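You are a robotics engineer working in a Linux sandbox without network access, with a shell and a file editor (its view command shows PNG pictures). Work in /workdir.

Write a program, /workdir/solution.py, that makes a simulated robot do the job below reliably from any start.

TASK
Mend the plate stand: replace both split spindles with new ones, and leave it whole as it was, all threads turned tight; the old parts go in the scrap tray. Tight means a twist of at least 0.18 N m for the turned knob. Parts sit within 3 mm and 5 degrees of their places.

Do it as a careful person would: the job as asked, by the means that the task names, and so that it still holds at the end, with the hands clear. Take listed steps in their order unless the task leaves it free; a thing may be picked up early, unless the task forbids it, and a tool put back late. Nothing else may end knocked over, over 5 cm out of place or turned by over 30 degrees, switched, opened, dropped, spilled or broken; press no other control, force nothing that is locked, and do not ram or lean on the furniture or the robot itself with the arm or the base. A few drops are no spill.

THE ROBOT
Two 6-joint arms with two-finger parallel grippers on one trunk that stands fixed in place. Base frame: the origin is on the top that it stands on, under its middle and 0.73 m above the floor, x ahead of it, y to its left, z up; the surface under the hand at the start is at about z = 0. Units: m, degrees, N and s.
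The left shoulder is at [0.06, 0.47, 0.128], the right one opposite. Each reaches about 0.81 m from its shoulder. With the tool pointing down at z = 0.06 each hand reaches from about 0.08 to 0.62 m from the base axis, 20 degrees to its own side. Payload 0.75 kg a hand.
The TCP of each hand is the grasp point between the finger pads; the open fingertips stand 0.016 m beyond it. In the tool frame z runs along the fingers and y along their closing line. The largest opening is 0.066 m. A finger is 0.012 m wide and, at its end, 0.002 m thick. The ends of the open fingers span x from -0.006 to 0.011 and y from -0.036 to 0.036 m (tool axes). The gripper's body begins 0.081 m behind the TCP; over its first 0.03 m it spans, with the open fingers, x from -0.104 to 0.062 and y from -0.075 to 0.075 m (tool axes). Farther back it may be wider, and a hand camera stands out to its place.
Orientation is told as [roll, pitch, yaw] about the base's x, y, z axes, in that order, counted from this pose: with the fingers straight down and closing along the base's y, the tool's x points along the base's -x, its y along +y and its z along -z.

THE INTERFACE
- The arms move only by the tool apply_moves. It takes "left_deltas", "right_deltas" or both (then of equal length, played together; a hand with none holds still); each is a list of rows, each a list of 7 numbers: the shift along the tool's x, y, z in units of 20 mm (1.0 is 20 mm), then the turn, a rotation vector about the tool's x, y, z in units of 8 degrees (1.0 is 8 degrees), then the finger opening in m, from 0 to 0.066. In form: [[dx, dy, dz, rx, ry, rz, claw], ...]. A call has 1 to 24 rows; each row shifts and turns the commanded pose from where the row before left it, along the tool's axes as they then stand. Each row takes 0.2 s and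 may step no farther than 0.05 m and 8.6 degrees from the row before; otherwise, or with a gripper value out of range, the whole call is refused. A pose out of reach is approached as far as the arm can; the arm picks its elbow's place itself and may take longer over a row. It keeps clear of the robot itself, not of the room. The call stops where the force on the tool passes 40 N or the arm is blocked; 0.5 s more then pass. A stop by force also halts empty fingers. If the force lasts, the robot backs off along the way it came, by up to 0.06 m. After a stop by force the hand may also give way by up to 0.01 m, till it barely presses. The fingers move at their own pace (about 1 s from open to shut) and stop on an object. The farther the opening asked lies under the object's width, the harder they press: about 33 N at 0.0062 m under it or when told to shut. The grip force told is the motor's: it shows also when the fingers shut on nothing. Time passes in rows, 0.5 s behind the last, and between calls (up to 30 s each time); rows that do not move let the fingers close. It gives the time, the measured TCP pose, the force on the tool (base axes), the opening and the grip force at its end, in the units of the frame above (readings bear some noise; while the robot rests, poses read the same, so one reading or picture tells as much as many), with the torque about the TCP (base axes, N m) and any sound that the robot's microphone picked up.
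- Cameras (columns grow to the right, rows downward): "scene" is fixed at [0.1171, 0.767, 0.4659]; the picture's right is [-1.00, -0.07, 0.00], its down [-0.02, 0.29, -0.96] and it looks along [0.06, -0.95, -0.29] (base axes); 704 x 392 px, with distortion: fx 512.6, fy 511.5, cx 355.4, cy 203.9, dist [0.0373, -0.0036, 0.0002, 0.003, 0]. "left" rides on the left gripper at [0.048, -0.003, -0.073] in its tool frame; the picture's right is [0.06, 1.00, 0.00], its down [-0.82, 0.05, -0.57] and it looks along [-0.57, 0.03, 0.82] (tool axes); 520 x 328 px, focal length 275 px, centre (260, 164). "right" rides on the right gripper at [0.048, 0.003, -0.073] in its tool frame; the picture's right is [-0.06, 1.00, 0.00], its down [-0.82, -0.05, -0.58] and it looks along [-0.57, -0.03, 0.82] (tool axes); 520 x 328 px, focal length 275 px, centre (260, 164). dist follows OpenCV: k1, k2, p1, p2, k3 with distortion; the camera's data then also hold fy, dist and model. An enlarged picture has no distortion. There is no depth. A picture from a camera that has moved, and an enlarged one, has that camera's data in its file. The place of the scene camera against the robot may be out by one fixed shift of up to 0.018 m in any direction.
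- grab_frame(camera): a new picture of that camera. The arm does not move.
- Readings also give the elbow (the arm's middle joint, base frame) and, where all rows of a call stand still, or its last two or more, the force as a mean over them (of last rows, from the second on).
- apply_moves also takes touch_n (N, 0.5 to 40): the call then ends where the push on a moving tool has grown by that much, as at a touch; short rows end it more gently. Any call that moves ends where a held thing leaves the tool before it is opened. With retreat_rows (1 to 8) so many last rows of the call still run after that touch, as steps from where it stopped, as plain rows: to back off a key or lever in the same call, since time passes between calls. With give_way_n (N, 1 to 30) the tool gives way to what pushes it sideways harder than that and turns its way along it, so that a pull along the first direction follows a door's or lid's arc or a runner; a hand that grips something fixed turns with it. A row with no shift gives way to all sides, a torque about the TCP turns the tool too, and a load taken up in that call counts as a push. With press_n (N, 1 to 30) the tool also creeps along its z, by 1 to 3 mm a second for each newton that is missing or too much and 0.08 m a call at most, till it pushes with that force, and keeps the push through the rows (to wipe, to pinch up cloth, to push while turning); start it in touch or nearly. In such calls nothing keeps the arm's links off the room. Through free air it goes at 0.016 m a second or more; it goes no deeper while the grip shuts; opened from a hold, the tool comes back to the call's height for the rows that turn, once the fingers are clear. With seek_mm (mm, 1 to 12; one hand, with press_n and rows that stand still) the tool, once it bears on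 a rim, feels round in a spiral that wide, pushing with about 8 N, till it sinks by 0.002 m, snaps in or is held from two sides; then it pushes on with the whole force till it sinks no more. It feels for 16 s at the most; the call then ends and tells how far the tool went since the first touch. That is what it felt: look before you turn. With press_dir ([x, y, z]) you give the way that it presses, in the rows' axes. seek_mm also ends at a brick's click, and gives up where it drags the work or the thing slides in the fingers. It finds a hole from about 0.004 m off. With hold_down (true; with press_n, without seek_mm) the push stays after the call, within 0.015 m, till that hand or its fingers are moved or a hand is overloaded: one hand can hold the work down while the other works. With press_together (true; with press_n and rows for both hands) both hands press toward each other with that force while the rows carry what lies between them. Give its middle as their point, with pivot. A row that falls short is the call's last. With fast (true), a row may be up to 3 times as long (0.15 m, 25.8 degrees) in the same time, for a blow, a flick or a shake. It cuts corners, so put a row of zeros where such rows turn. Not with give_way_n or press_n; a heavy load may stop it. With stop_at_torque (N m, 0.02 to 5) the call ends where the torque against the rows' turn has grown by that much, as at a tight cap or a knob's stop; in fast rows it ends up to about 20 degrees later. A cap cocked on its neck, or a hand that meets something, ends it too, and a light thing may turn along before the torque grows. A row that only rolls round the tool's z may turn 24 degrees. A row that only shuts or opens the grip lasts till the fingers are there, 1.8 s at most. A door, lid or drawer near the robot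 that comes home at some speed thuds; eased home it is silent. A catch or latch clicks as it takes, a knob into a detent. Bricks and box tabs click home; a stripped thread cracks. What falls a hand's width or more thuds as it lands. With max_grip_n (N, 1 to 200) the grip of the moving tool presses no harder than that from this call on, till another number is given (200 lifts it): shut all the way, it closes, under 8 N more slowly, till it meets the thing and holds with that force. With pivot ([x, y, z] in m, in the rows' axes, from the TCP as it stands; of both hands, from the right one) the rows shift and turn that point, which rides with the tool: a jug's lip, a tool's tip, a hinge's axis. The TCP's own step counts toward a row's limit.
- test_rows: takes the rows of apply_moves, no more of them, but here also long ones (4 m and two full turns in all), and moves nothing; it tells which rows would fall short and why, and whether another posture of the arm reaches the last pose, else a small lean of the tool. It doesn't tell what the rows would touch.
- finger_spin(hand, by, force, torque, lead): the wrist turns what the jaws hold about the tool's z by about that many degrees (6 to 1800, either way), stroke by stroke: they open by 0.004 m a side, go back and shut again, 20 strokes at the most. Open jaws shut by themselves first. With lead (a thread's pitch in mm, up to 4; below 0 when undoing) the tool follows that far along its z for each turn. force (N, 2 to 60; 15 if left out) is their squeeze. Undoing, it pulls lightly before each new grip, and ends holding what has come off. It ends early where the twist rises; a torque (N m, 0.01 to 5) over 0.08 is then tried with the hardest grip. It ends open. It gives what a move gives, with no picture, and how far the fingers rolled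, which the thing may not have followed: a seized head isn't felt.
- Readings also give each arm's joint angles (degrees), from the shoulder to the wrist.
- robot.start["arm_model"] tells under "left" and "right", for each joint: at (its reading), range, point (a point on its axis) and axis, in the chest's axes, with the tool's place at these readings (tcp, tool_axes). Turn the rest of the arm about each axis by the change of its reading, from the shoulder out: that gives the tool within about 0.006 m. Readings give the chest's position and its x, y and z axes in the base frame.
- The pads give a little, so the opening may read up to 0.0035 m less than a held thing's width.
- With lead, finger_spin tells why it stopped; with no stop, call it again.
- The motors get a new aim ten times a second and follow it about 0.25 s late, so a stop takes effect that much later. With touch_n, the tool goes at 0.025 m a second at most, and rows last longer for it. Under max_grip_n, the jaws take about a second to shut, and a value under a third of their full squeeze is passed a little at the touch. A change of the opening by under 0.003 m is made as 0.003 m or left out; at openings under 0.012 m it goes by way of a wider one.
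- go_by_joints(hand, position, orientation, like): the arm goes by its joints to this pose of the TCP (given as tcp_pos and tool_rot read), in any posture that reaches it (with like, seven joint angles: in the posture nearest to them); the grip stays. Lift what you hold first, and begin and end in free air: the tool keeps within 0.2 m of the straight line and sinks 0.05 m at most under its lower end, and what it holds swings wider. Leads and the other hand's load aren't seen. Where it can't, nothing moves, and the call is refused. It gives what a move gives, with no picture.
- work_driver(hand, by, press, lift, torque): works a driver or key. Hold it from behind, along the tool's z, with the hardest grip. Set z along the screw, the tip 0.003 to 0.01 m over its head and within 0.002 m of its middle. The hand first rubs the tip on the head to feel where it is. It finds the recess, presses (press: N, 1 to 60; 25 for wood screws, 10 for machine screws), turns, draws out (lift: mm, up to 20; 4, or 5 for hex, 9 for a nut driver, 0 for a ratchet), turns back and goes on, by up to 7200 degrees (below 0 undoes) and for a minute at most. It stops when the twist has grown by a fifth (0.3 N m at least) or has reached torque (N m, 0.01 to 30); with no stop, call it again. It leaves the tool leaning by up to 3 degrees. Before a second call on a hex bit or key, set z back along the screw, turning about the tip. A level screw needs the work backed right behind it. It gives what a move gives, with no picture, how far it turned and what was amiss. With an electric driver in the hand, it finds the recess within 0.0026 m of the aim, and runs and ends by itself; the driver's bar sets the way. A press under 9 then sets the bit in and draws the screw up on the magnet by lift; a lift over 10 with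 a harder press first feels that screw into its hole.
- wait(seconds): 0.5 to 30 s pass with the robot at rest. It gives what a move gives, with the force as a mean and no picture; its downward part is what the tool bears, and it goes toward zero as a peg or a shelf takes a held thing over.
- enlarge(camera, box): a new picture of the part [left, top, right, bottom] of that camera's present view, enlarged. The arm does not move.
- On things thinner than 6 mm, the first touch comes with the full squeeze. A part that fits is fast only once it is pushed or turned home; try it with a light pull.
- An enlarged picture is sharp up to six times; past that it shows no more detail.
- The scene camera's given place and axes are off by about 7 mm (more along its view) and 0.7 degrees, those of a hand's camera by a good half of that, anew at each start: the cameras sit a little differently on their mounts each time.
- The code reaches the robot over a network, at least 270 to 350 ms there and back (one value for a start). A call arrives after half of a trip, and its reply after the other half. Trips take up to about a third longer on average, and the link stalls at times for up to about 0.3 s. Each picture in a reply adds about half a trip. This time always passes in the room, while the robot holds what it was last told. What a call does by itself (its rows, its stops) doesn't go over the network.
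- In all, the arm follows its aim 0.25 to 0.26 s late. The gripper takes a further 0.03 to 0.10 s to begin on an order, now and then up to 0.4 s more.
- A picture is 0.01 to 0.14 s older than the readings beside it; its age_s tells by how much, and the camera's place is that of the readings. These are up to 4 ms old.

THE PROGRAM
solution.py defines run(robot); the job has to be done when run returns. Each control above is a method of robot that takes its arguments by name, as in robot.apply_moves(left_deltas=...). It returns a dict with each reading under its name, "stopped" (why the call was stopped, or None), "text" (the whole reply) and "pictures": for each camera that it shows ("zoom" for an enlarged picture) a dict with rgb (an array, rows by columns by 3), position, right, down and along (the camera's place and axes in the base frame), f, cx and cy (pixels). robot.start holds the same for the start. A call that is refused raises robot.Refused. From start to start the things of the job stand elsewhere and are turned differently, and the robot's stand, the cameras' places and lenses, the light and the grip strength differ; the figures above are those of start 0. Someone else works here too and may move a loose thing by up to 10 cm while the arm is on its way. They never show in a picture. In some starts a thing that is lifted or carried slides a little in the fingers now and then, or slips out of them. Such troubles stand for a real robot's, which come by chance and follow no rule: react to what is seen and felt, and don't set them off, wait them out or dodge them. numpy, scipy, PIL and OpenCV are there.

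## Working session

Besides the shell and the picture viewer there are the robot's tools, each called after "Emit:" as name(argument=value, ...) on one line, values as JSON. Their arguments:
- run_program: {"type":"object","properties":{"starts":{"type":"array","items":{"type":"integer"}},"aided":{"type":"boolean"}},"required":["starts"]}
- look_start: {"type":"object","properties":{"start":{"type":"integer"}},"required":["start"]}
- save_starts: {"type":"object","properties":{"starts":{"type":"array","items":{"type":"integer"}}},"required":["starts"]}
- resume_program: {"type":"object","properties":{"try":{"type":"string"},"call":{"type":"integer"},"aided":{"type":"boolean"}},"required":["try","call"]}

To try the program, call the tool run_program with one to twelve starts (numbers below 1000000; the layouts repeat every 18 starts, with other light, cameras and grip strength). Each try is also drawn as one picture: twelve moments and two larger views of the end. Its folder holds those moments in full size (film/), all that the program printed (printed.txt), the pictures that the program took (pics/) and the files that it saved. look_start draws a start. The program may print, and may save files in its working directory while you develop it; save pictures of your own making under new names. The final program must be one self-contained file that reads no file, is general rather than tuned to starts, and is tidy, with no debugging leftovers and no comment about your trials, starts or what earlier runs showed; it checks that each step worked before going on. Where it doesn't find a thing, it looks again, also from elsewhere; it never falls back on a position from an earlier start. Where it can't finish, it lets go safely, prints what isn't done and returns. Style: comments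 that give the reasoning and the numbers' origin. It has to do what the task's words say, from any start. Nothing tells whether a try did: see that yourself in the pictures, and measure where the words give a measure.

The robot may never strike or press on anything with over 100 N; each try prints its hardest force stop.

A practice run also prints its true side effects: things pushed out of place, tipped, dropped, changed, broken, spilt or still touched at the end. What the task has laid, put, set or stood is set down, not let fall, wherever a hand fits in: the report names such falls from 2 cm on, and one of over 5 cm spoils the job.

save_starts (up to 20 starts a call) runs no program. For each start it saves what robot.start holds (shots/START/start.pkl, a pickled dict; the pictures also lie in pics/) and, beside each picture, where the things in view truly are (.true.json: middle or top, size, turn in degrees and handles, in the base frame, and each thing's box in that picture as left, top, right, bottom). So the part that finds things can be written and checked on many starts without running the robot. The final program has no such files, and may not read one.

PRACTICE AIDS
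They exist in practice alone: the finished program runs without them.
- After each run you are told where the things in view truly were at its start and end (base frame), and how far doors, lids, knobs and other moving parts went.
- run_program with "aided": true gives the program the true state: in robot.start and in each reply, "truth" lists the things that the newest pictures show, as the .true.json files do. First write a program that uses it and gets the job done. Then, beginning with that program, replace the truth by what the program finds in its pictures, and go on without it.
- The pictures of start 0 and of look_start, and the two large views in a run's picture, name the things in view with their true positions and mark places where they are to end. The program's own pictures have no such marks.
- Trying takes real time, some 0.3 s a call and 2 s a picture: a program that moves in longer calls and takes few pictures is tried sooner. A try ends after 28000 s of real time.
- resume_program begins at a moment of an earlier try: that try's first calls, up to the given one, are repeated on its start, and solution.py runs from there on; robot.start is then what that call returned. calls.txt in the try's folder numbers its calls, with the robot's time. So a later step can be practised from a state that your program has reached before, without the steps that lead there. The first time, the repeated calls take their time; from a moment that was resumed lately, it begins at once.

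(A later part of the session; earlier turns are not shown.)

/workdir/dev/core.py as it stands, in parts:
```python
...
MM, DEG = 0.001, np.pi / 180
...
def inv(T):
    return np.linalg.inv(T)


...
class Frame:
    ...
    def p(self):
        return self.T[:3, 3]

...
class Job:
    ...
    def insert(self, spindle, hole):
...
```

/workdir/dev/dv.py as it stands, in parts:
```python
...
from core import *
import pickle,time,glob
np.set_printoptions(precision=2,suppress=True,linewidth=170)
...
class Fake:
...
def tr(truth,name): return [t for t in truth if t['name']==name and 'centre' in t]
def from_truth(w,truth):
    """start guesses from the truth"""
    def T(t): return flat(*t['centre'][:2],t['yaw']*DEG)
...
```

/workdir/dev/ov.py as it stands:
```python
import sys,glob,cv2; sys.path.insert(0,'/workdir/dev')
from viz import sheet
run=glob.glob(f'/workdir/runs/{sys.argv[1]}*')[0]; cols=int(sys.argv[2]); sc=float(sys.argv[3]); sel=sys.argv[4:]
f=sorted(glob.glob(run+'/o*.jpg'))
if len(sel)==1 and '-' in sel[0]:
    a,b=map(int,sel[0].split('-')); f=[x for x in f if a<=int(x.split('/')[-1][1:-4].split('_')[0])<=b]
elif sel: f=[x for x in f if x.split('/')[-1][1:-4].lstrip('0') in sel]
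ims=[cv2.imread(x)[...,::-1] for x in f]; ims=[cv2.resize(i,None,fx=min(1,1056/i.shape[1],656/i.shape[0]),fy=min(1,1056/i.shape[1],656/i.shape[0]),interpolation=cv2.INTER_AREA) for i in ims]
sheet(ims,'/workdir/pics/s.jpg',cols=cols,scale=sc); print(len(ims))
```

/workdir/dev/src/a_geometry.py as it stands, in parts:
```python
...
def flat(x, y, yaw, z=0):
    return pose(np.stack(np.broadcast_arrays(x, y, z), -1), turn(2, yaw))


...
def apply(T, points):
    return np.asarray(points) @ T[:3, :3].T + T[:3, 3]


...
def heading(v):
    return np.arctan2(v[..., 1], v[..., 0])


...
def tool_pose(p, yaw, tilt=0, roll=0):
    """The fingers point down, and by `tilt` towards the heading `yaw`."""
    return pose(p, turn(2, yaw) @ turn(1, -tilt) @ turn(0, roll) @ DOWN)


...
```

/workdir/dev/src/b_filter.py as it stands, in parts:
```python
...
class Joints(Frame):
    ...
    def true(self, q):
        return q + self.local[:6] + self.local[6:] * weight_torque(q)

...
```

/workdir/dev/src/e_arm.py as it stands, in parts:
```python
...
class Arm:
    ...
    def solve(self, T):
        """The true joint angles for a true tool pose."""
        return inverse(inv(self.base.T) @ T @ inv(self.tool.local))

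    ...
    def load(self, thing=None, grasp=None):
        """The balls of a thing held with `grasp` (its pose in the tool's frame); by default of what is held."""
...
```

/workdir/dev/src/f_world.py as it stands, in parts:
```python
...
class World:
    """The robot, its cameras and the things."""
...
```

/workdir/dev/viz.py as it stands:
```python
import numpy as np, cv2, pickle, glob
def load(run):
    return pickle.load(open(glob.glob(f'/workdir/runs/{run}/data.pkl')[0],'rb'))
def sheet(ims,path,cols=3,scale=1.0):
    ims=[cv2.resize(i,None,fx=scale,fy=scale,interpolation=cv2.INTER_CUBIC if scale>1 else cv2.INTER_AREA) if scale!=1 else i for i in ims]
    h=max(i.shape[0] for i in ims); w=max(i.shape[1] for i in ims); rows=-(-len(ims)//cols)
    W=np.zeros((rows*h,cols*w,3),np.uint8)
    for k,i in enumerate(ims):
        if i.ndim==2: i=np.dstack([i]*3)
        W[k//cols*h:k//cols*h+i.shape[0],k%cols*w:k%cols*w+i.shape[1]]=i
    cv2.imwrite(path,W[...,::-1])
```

View /workdir/pics/s.jpg

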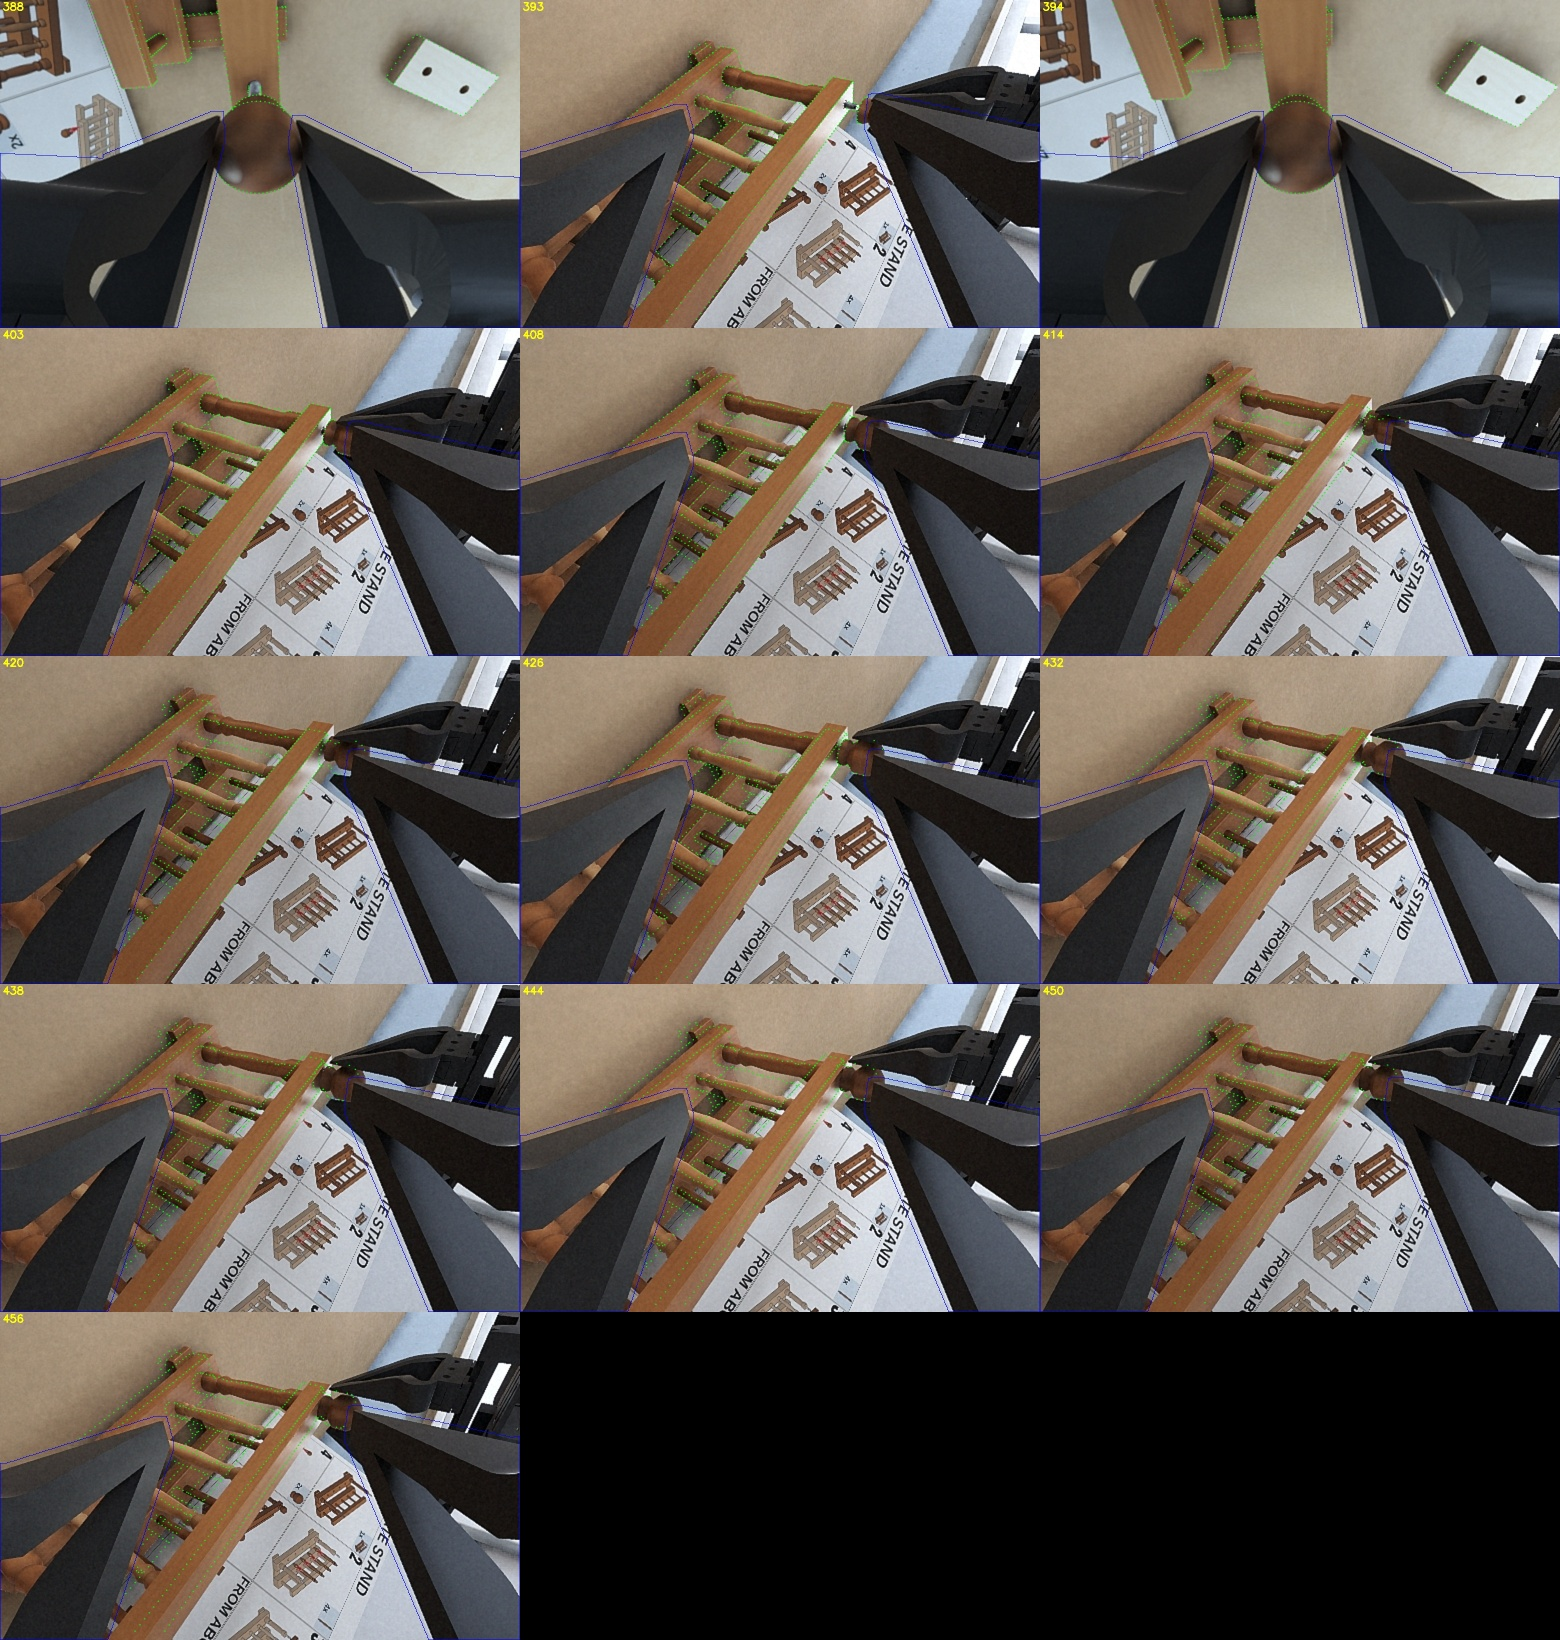

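```bash
cd /workdir; cat > solution.py <<'EOF'
import sys; sys.path.insert(0,'/workdir/dev')
from dv import *
def run(robot):
    def go(deg,n=1,grip=.02,tail=0,**k):
        r=robot.apply_moves(left_deltas=[[0,0,0,0,0,deg/8,grip]]*n+[[0,0,0,0,0,0,grip]]*tail,**k)
        t=r['truth']; kn=[x for x in t if x['name']=='turned knob' and x['centre'][2]>.1]; st=tr(t,'plate stand')
        print(deg*n,'q6',r['left_joint angles'][-1],'T',r['left_ft_torque'],'F',r['left_ft_force'],'knob',kn and (kn[0]['yaw'],kn[0]['centre']),'stand',st and st[0]['yaw'],r['stopped'] or '', [l for l in r['text'].split('\n') if 'sound' in l or 'hear' in l] or '')
    go(20,5,tail=3)
    for i in range(24): go(2,2,tail=3)
    for i in range(12): go(-2,1,tail=3)
EOF
```

```text
(no output)
```

Emit:
resume_program(try="035_start0", call=452, aided=true)

```text
start 0: the program ran to its end; ended at 961 s after 37 calls; force stops 0; side effects: plates knob0 is still touched; picture: runs/036_start0/film.png
truly, at the start (base frame, m): plate stand middle [0.367, -0.047, 0.094], turned -90.0 degrees; top rail middle [0.322, -0.047, 0.166], turned -90.0 degrees; spindle middle [0.107, 0.15, 0.082], turned -118.0 degrees; spindle middle [0.322, -0.024, 0.096], turned -90.0 degrees; spindle middle [0.153, 0.126, 0.082], turned -18.0 degrees; spindle middle [0.322, -0.118, 0.096], turned -90.0 degrees; turned knob middle [0.322, 0.071, 0.193], turned -90.0 degrees; turned knob middle [0.322, -0.165, 0.193], turned -90.0 degrees; split spindle middle [0.322, 0.023, 0.096], turned -90.0 degrees; split spindle middle [0.322, -0.071, 0.096], turned -90.0 degrees; scrap tray top [0.26, -0.255, 0.004], turned -90.0 degrees; spindle block middle [0.13, 0.138, 0.011], turned -118.0 degrees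; scrap tray middle [0.26, -0.255, 0.015], turned -90.0 degrees; plate stand leaflet middle [0.577, 0.017, 0.133], turned -93.0 degrees
truly, at the end (base frame, m): plate stand middle [0.375, -0.051, 0.094], turned -88.0 degrees; top rail middle [0.33, -0.052, 0.166], turned -88.0 degrees; spindle middle [0.327, 0.018, 0.096], turned -4.0 degrees; spindle middle [0.329, -0.029, 0.096], turned -88.0 degrees; spindle middle [0.331, -0.076, 0.096], turned 137.0 degrees; spindle middle [0.333, -0.123, 0.096], turned -88.0 degrees; turned knob middle [0.325, 0.065, 0.194], turned -119.0 degrees; split spindle middle [0.26, -0.269, 0.011], turned -87.0 degrees; scrap tray top [0.263, -0.256, 0.004], turned -90.0 degrees; plate stand leaflet middle [0.577, 0.017, 0.133], turned -93.0 degrees; spindle block middle [0.13, 0.139, 0.011], turned -118.0 degrees; scrap tray middle [0.263, -0.256, 0.015], turned -90.0 degrees
93]) stand -89.0  
4 q6 -11.0 T [-0.1, 0.04, 0.3] F [0.6, 0.5, 0.0] knob (-113.0, [0.326, 0.077, 0.193]) stand -89.0  
4 q6 -15.0 T [-0.12, 0.03, 0.45] F [0.3, -1.0, -0.1] knob (-116.0, [0.326, 0.077, 0.193]) stand -89.0  
4 q6 -19.1 T [-0.1, -0.19, 0.4] F [-4.0, 4.8, -0.8] knob (-118.0, [0.326, 0.077, 0.193]) stand -89.0  
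4 q6 -23.0 T [0.07, -0.06, 0.41] F [2.9, -4.1, 3.1] knob (-120.0, [0.327, 0.077, 0.193]) stand -89.0  
4 q6 -27.1 T [0.09, 0.11, 0.35] F [0.7, -0.3, -0.2] knob (-120.0, [0.327, 0.077, 0.193]) stand -89.0  
4 q6 -31.4 T [-0.04, 0.06, 0.07] F [3.1, -0.5, 1.0] knob (-121.0, [0.329, 0.077, 0.193]) stand -89.0  
4 q6 -35.6 T [0.01, -0.14, 0.2] F [-3.3, 5.0, -0.1] knob (-121.0, [0.329, 0.077, 0.193]) stand -89.0  
4 q6 -39.5 T [0.02, -0.1, 0.24] F [-2.2, 5.4, 0.6] knob (-121.0, [0.329, 0.077, 0.193]) stand -90.0  
4 q6 -43.2 T [0.04, -0.16, 0.32] F [-5.1, 8.9, -0.4] knob (-121.0, [0.329, 0.077, 0.193]) stand -90.0  
4 q6 -47.4 T [0.0, -0.14, 0.27] F [-3.0, 7.7, 0.2] knob (-121.0, [0.329, 0.077, 0.193]) stand -90.0  
4 q6 -51.5 T [0.11, 0.15, 0.17] F [2.9, -1.9, 3.4] knob (-121.0, [0.329, 0.075, 0.193]) stand -89.0  
4 q6 -55.8 T [0.04, 0.07, 0.07] F [-1.3, 3.6, 0.6] knob (-121.0, [0.325, 0.073, 0.193]) stand -89.0  
-2 q6 -54.3 T [0.08, -0.03, -0.19] F [0.6, 1.8, -0.1] knob (-120.0, [0.323, 0.072, 0.193]) stand -88.0  
-2 q6 -52.5 T [0.13, 0.08, -0.27] F [2.4, -1.3, 2.7] knob (-120.0, [0.323, 0.071, 0.193]) stand -88.0  
-2 q6 -50.6 T [0.19, 0.12, -0.19] F [3.9, -3.5, 4.1] knob (-119.0, [0.323, 0.07, 0.193]) stand -88.0  
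-2 q6 -48.9 T [0.12, 0.01, -0.24] F [1.4, 0.5, 1.7] knob (-119.0, [0.323, 0.069, 0.193]) stand -88.0  
-2 q6 -46.1 T [0.08, 0.04, -0.11] F [-1.3, 2.4, 0.0] knob (-119.0, [0.323, 0.069, 0.193]) stand -88.0  
-2 q6 -44.5 T [0.13, 0.0, -0.15] F [0.4, 2.7, 0.2] knob (-119.0, [0.323, 0.069, 0.193]) stand -88.0  
-2 q6 -42.4 T [0.18, 0.06, -0.11] F [-0.1, 1.8, 1.0] knob (-119.0, [0.323, 0.068, 0.193]) stand -88.0  
-2 q6 -40.3 T [0.09, 0.07, -0.07] F [-0.7, 1.6, 0.4] knob (-119.0, [0.324, 0.068, 0.193]) stand -88.0  
-2 q6 -38.4 T [0.05, -0.06, -0.13] F [-3.4, 5.0, -0.1] knob (-119.0, [0.324, 0.067, 0.193]) stand -88.0  
-2 q6 -36.6 T [0.1, -0.08, -0.11] F [-2.4, 4.7, -0.8] knob (-119.0, [0.324, 0.067, 0.193]) stand -88.0  
-2 q6 -34.4 T [0.08, -0.03, -0.12] F [-2.8, 5.0, 0.1] knob (-119.0, [0.325, 0.066, 0.193]) stand -88.0  
-2 q6 -32.6 T [0.08, -0.02, -0.16] F [-2.0, 5.0, 0.8] knob (-119.0, [0.325, 0.065, 0.194]) stand -88.0
```

```bash
cd /workdir; head -16 runs/036_start0/printed.txt | cut -c1-200; python3 - <<'EOF'
import pickle
s=pickle.load(open('/workdir/shots/0/start.pkl','rb'))
print(s.keys()); print(s['arm_model']['left'] if 'arm_model' in s else None)
EOF
```

```text
100 q6 40.5 T [-0.09, -0.08, 0.1] F [-0.5, 1.8, 1.0] knob (-63.0, [0.327, 0.077, 0.193]) stand -89.0  
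4 q6 36.5 T [-0.11, 0.11, 0.11] F [-0.9, 0.5, 0.8] knob (-67.0, [0.327, 0.077, 0.193]) stand -89.0  
4 q6 32.4 T [-0.16, 0.01, 0.1] F [-1.2, 2.1, 0.9] knob (-71.0, [0.326, 0.077, 0.193]) stand -89.0  
4 q6 28.4 T [-0.2, 0.02, 0.11] F [-2.4, 2.1, -0.4] knob (-75.0, [0.326, 0.077, 0.193]) stand -89.0  
4 q6 24.2 T [-0.17, 0.02, 0.11] F [-3.4, 3.6, 0.4] knob (-79.0, [0.326, 0.077, 0.193]) stand -89.0  
4 q6 20.5 T [-0.16, 0.05, 0.11] F [-2.2, 3.8, -0.2] knob (-83.0, [0.326, 0.077, 0.193]) stand -89.0  
4 q6 16.5 T [-0.19, 0.04, 0.15] F [-2.0, 2.6, -1.1] knob (-87.0, [0.326, 0.077, 0.193]) stand -89.0  
4 q6 12.5 T [-0.09, -0.03, 0.1] F [0.2, 0.8, -0.1] knob (-91.0, [0.326, 0.077, 0.193]) stand -89.0  
4 q6 8.4 T [0.19, 0.06, 0.17] F [4.2, -6.5, 3.8] knob (-95.0, [0.326, 0.077, 0.193]) stand -89.0  
4 q6 4.5 T [-0.13, 0.0, 0.17] F [-1.4, 2.9, 0.1] knob (-99.0, [0.326, 0.077, 0.193]) stand -89.0  
4 q6 0.4 T [-0.15, 0.05, 0.2] F [-2.1, 1.4, 0.1] knob (-103.0, [0.326, 0.077, 0.193]) stand -89.0  
4 q6 -3.4 T [-0.14, -0.05, 0.27] F [-1.4, 3.2, -0.1] knob (-107.0, [0.326, 0.077, 0.193]) stand -89.0  
4 q6 -7.4 T [-0.05, 0.12, 0.23] F [1.2, -0.7, -0.3] knob (-110.0, [0.326, 0.077, 0.193]) stand -89.0  
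4 q6 -11.0 T [-0.1, 0.04, 0.3] F [0.6, 0.5, 0.0] knob (-113.0, [0.326, 0.077, 0.193]) stand -89.0  
4 q6 -15.0 T [-0.12, 0.03, 0.45] F [0.3, -1.0, -0.1] knob (-116.0, [0.326, 0.077, 0.193]) stand -89.0  
4 q6 -19.1 T [-0.1, -0.19, 0.4] F [-4.0, 4.8, -0.8] knob (-118.0, [0.326, 0.077, 0.193]) stand -89.0  
dict_keys(['stopped', 'text', 'time_s', 'left_tcp_pos', 'left_tool_rot', 'left_ft_force', 'left_ft_torque', 'left_finger_gap', 'left_grip_force', 'left_joint angles', 'left_elbow', 'right_tcp_pos', 'right_tool_rot', 'right_ft_force', 'right_ft_torque', 'right_finger_gap', 'right_grip_force', 'right_joint angles', 'right_elbow', 'chest position', 'chest axes', 'pictures', 'arm_model'])
{'at': [59.67, 13.2, 0.0, 53.07, 0.07, 114.94, 59.47], 'range': [[-175.0, 175.0], [-104.0, 70.0], [0.0, 0.0], [2.0, 178.0], [-175.0, 175.0], [-105.0, 126.0], [-175.0, 175.0]], 'point': [[0.06, 0.47, -0.048], [0.06, 0.47, 0.0], [0.06, 0.47, 0.0], [0.1239, 0.3608, 0.2785], [0.2163, 0.2028, 0.359], [0.2625, 0.1238, 0.3992], [0.2613, 0.1256, 0.2945]], 'axis': [[0.0, 0.0, -1.0], [0.8631, 0.505, 0.0], [0.0, 0.0, 0.0], [0.8631, 0.505, 0.0], [-0.4623, 0.7902, -0.4024], [0.8634, 0.5046, -0.0011], [0.0116, -0.0177, 0.9998]], 'slides': [False, False, False, False, False, False, False], 'tcp': [0.2603, 0.1273, 0.1995], 'tool_axes': [[-0.9999, 0.0031, 0.0108], [0.0033, 0.9998, 0.0176], [-0.0108, 0.0177, -0.9998]]}
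```

```bash
cd /workdir; cat > dev/t12.py <<'EOF'
from dv import *
for s in range(18):
    st=pickle.load(open(f'/workdir/shots/{s}/start.pkl','rb')); 
    truth=[]
    for s2 in (s,s+18):
      for c in('scene','left','right'): truth+=json.load(open(f'/workdir/shots/{s2}/pics/000_{c}.true.json'))['things']
    w=World(Fake(st)); from_truth(w,truth)
    out=f'{s:2d} stand {w.stand.p[:2]} {heading(w.stand.T[:3,0])/DEG:5.0f} '
    for k in w.knobs:
        out+=f'| {k.p[:2]} '
        for a in w.arms:
            q=a.solve(tool_pose(k.p+[0,0,.025],heading(k.p-a.shoulder[:3,3])))
            out+=f'{a.name[0]} q1 {q[0]/DEG:4.0f} q3 {q[2]/DEG:4.0f} '
    out+=f'blk {w.block.p[:2]} tray {w.tray.p[:2]} {heading(w.tray.T[:3,0])/DEG:4.0f} lf {w.leaflet.p[:2]}'
    print(out)
EOF
sed -i 's/^import pickle,time,glob/import pickle,time,glob,json/' dev/dv.py; cd dev; python3 t12.py
```

```text
 0 stand [ 0.37 -0.05]   -90 | [0.32 0.07] l q1  -57 q3   61 r q1   64 q3  nan | [ 0.32 -0.17] l q1  -68 q3  nan r q1   49 q3   85 blk [0.13 0.14] tray [ 0.26 -0.26]  -90 lf [0.58 0.02]
 1 stand [ 0.2  -0.04]   -61 | [0.11 0.04] l q1  -84 q3   77 r q1   85 q3   43 | [ 0.22 -0.16] l q1  -76 q3  nan r q1   62 q3   98 blk [0.26 0.18] tray [ 0.16 -0.26]  -90 lf [ 0.5 -0. ]
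 2 stand [ 0.26 -0.04]  -100 | [0.23 0.08] l q1  -66 q3   79 r q1   73 q3  nan | [ 0.19 -0.15] l q1  -78 q3  nan r q1   68 q3   98 blk [0.03 0.14] tray [ 0.16 -0.26]  -90 lf [ 0.48 -0.08]
 3 stand [ 0.18 -0.1 ]   -86 | [0.13 0.02] l q1  -82 q3   68 r q1   82 q3   56 | [ 0.14 -0.22] l q1  -83 q3  nan r q1   72 q3  114 blk [0. 0.] tray [ 0.21 -0.3 ]  -90 lf [ 0.48 -0.16]
 4 stand [ 0.36 -0.03]   -80 | [0.29 0.08] l q1  -59 q3   68 r q1   67 q3  nan | [ 0.33 -0.16] l q1  -66 q3  nan r q1   49 q3   81 blk [0.17 0.17] tray [ 0.26 -0.26]  -90 lf [0.6  0.04]
 5 stand [0.27 0.16]   113 | [0.35 0.07] l q1  -54 q3   52 r q1   61 q3  nan | [0.26 0.29] l q1  -43 q3  112 r q1   75 q3  nan blk [0. 0.] tray [0.05 0.2 ]    4 lf [0. 0.]
 6 stand [ 0.29 -0.03]   -78 | [0.22 0.07] l q1  -68 q3   77 r q1   73 q3  nan | [ 0.27 -0.16] l q1  -71 q3  nan r q1   56 q3   91 blk [0.19 0.19] tray [ 0.26 -0.26]  -90 lf [0.59 0.01]
 7 stand [ 0.31 -0.03]   -89 | [0.26 0.09] l q1  -62 q3   77 r q1   70 q3  nan | [ 0.27 -0.14] l q1  -71 q3  nan r q1   57 q3   89 blk [0.14 0.07] tray [ 0.26 -0.26]  -90 lf [0.52 0.06]
 8 stand [ 0.34 -0.04]   -81 | [0.28 0.07] l q1  -62 q3   70 r q1   68 q3  nan | [ 0.31 -0.16] l q1  -68 q3  nan r q1   51 q3   86 blk [0.14 0.06] tray [ 0.26 -0.26]  -90 lf [ 0.56 -0.13]
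 9 stand [ 0.22 -0.09]   -95 | [0.18 0.04] l q1  -74 q3   70 r q1   76 q3   40 | [ 0.16 -0.2 ] l q1  -81 q3  nan r q1   69 q3  109 blk [0. 0.] tray [ 0.21 -0.3 ]  -90 lf [ 0.45 -0.19]
10 stand [ 0.29 -0.04]  -127 | [0.33 0.08] l q1  -55 q3   64 r q1   64 q3  nan | [ 0.19 -0.1 ] l q1  -77 q3  nan r q1   71 q3   88 blk [0.21 0.2 ] tray [ 0.26 -0.26]  -90 lf [ 0.6  -0.12]
11 stand [ 0.34 -0.04]  -118 | [0.35 0.09] l q1  -53 q3   60 r q1   62 q3  nan | [ 0.24 -0.12] l q1  -73 q3  nan r q1   63 q3   87 blk [0.28 0.21] tray [ 0.26 -0.26]  -90 lf [ 0.6  -0.14]
12 stand [ 0.21 -0.02]   -84 | [0.15 0.09] l q1  -76 q3   87 r q1   81 q3  nan | [ 0.18 -0.15] l q1  -79 q3  nan r q1   70 q3   98 blk [0.27 0.17] tray [ 0.26 -0.26]  -90 lf [ 0.54 -0.09]
13 stand [ 0.24 -0.04]   -99 | [0.21 0.09] l q1  -68 q3   82 r q1   75 q3  nan | [ 0.18 -0.15] l q1  -79 q3  nan r q1   70 q3   98 blk [0.23 0.18] tray [ 0.26 -0.26]  -90 lf [ 0.51 -0.06]
14 stand [ 0.25 -0.07]  -139 | [0.31 0.04] l q1  -60 q3   52 r q1   64 q3  nan | [ 0.13 -0.12] l q1  -83 q3  nan r q1   79 q3   95 blk [0.34 0.13] tray [ 0.31 -0.3 ]  -90 lf [0.63 0.  ]
15 stand [ 0.24 -0.03]  -121 | [0.26 0.09] l q1  -62 q3   77 r q1   70 q3  nan | [ 0.14 -0.11] l q1  -82 q3  nan r q1   77 q3   93 blk [0.28 0.2 ] tray [ 0.26 -0.26]  -90 lf [ 0.53 -0.08]
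16 stand [ 0.2  -0.07]   -93 | [0.16 0.05] l q1  -76 q3   75 r q1   79 q3   36 | [ 0.15 -0.19] l q1  -82 q3  nan r q1   72 q3  108 blk [0.34 0.12] tray [ 0.39 -0.14]   28 lf [ 0.61 -0.17]
17 stand [ 0.21 -0.08]   -82 | [0.15 0.03] l q1  -79 q3   72 r q1   80 q3   45 | [ 0.18 -0.2 ] l q1  -80 q3  nan r q1   66 q3  108 blk [0. 0.] tray [ 0.16 -0.3 ]  -90 lf [ 0.46 -0.07]
```

```bash
cd /workdir; ls runs/020_start0 runs/019_start0 | grep -E "^v|^o|runs" | tr '\n' ' '; python3 dev/ov.py 020 2 0.75
```

```text
runs/019_start0: o194.jpg o196.jpg o200.jpg o203.jpg o205.jpg o208.jpg o213.jpg o215.jpg o220.jpg o225.jpg o227.jpg o230.jpg v194.pkl v196.pkl v200.pkl v203.pkl v205.pkl v208.pkl v213.pkl v215.pkl v220.pkl v225.pkl v227.pkl v230.pkl runs/020_start0: o235.jpg o237.jpg v235.pkl v237.pkl 2
```

View /workdir/pics/s.jpg

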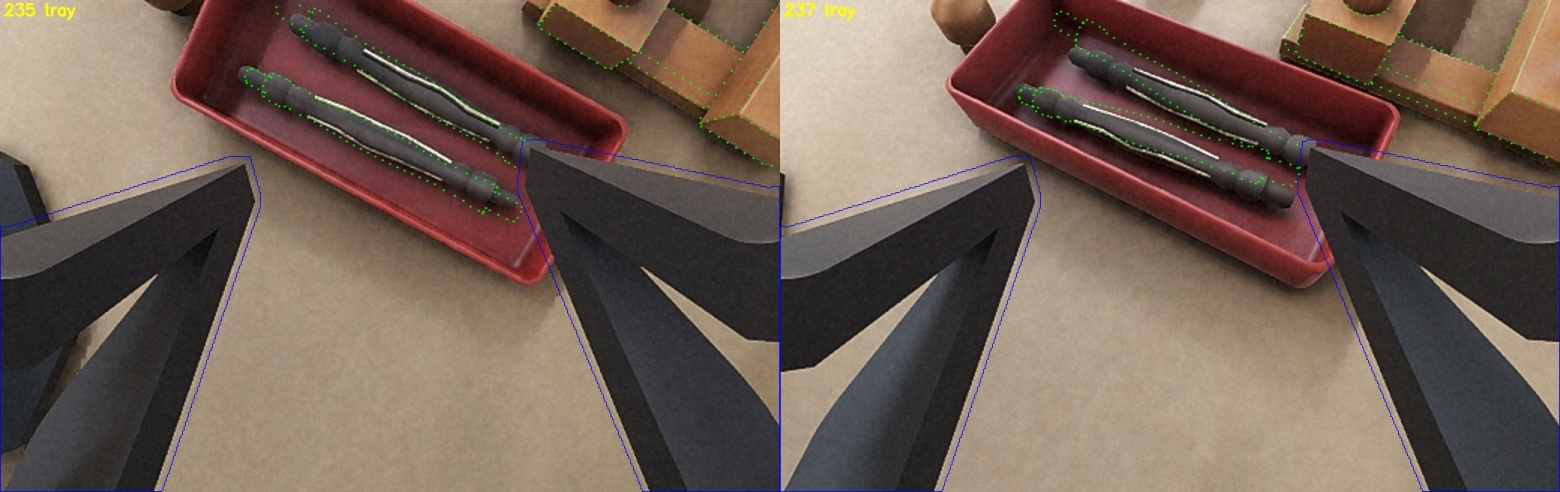

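```bash
cd /workdir/dev; cat > t13.py <<'EOF'
from dv import *
ims=[]
for f in('020_start0/v235','020_start0/v237','019_start0/v208','019_start0/v230'):
    d=pickle.load(open(f'/workdir/runs/{f}.pkl','rb')); C=d['T']; T=flat(.263,-.256,-90*DEG)
    print([t[1][:3,3] for t in d['things'] if t[0]=='scrap tray'],C[:3,3])
    row=[]
    for z in(30,0):
        s=3; xx,yy=np.meshgrid(np.arange(-115,115,1/s),np.arange(-60,60,1/s)); P=apply(inv(C)@T,np.stack([yy,xx,0*xx+z],-1)*MM); m=(P[...,:2]/P[...,2:]*d['f']+d['centre']).astype(np.float32)
        im=cv2.remap(d['rgb'],m[...,0],m[...,1],cv2.INTER_CUBIC); im=np.clip(255*(im/255.)**.7,0,255).astype(np.uint8)
        cv2.rectangle(im,(int(20*s),int(17.5*s)),(int(210*s),int(102.5*s)),(0,255,0),1); ims.append(im)
sheet(ims,'/workdir/pics/s.jpg',cols=2,scale=1)
EOF
python3 t13.py
```

```text
[array([ 0.26, -0.26, -0.  ])] [ 0.28 -0.29  0.22]
[array([ 0.26, -0.26, -0.  ])] [ 0.33 -0.36  0.18]
[array([ 0.26, -0.26, -0.  ])] [ 0.22 -0.25  0.17]
[array([ 0.26, -0.26, -0.  ])] [ 0.4  -0.27  0.1 ]
```

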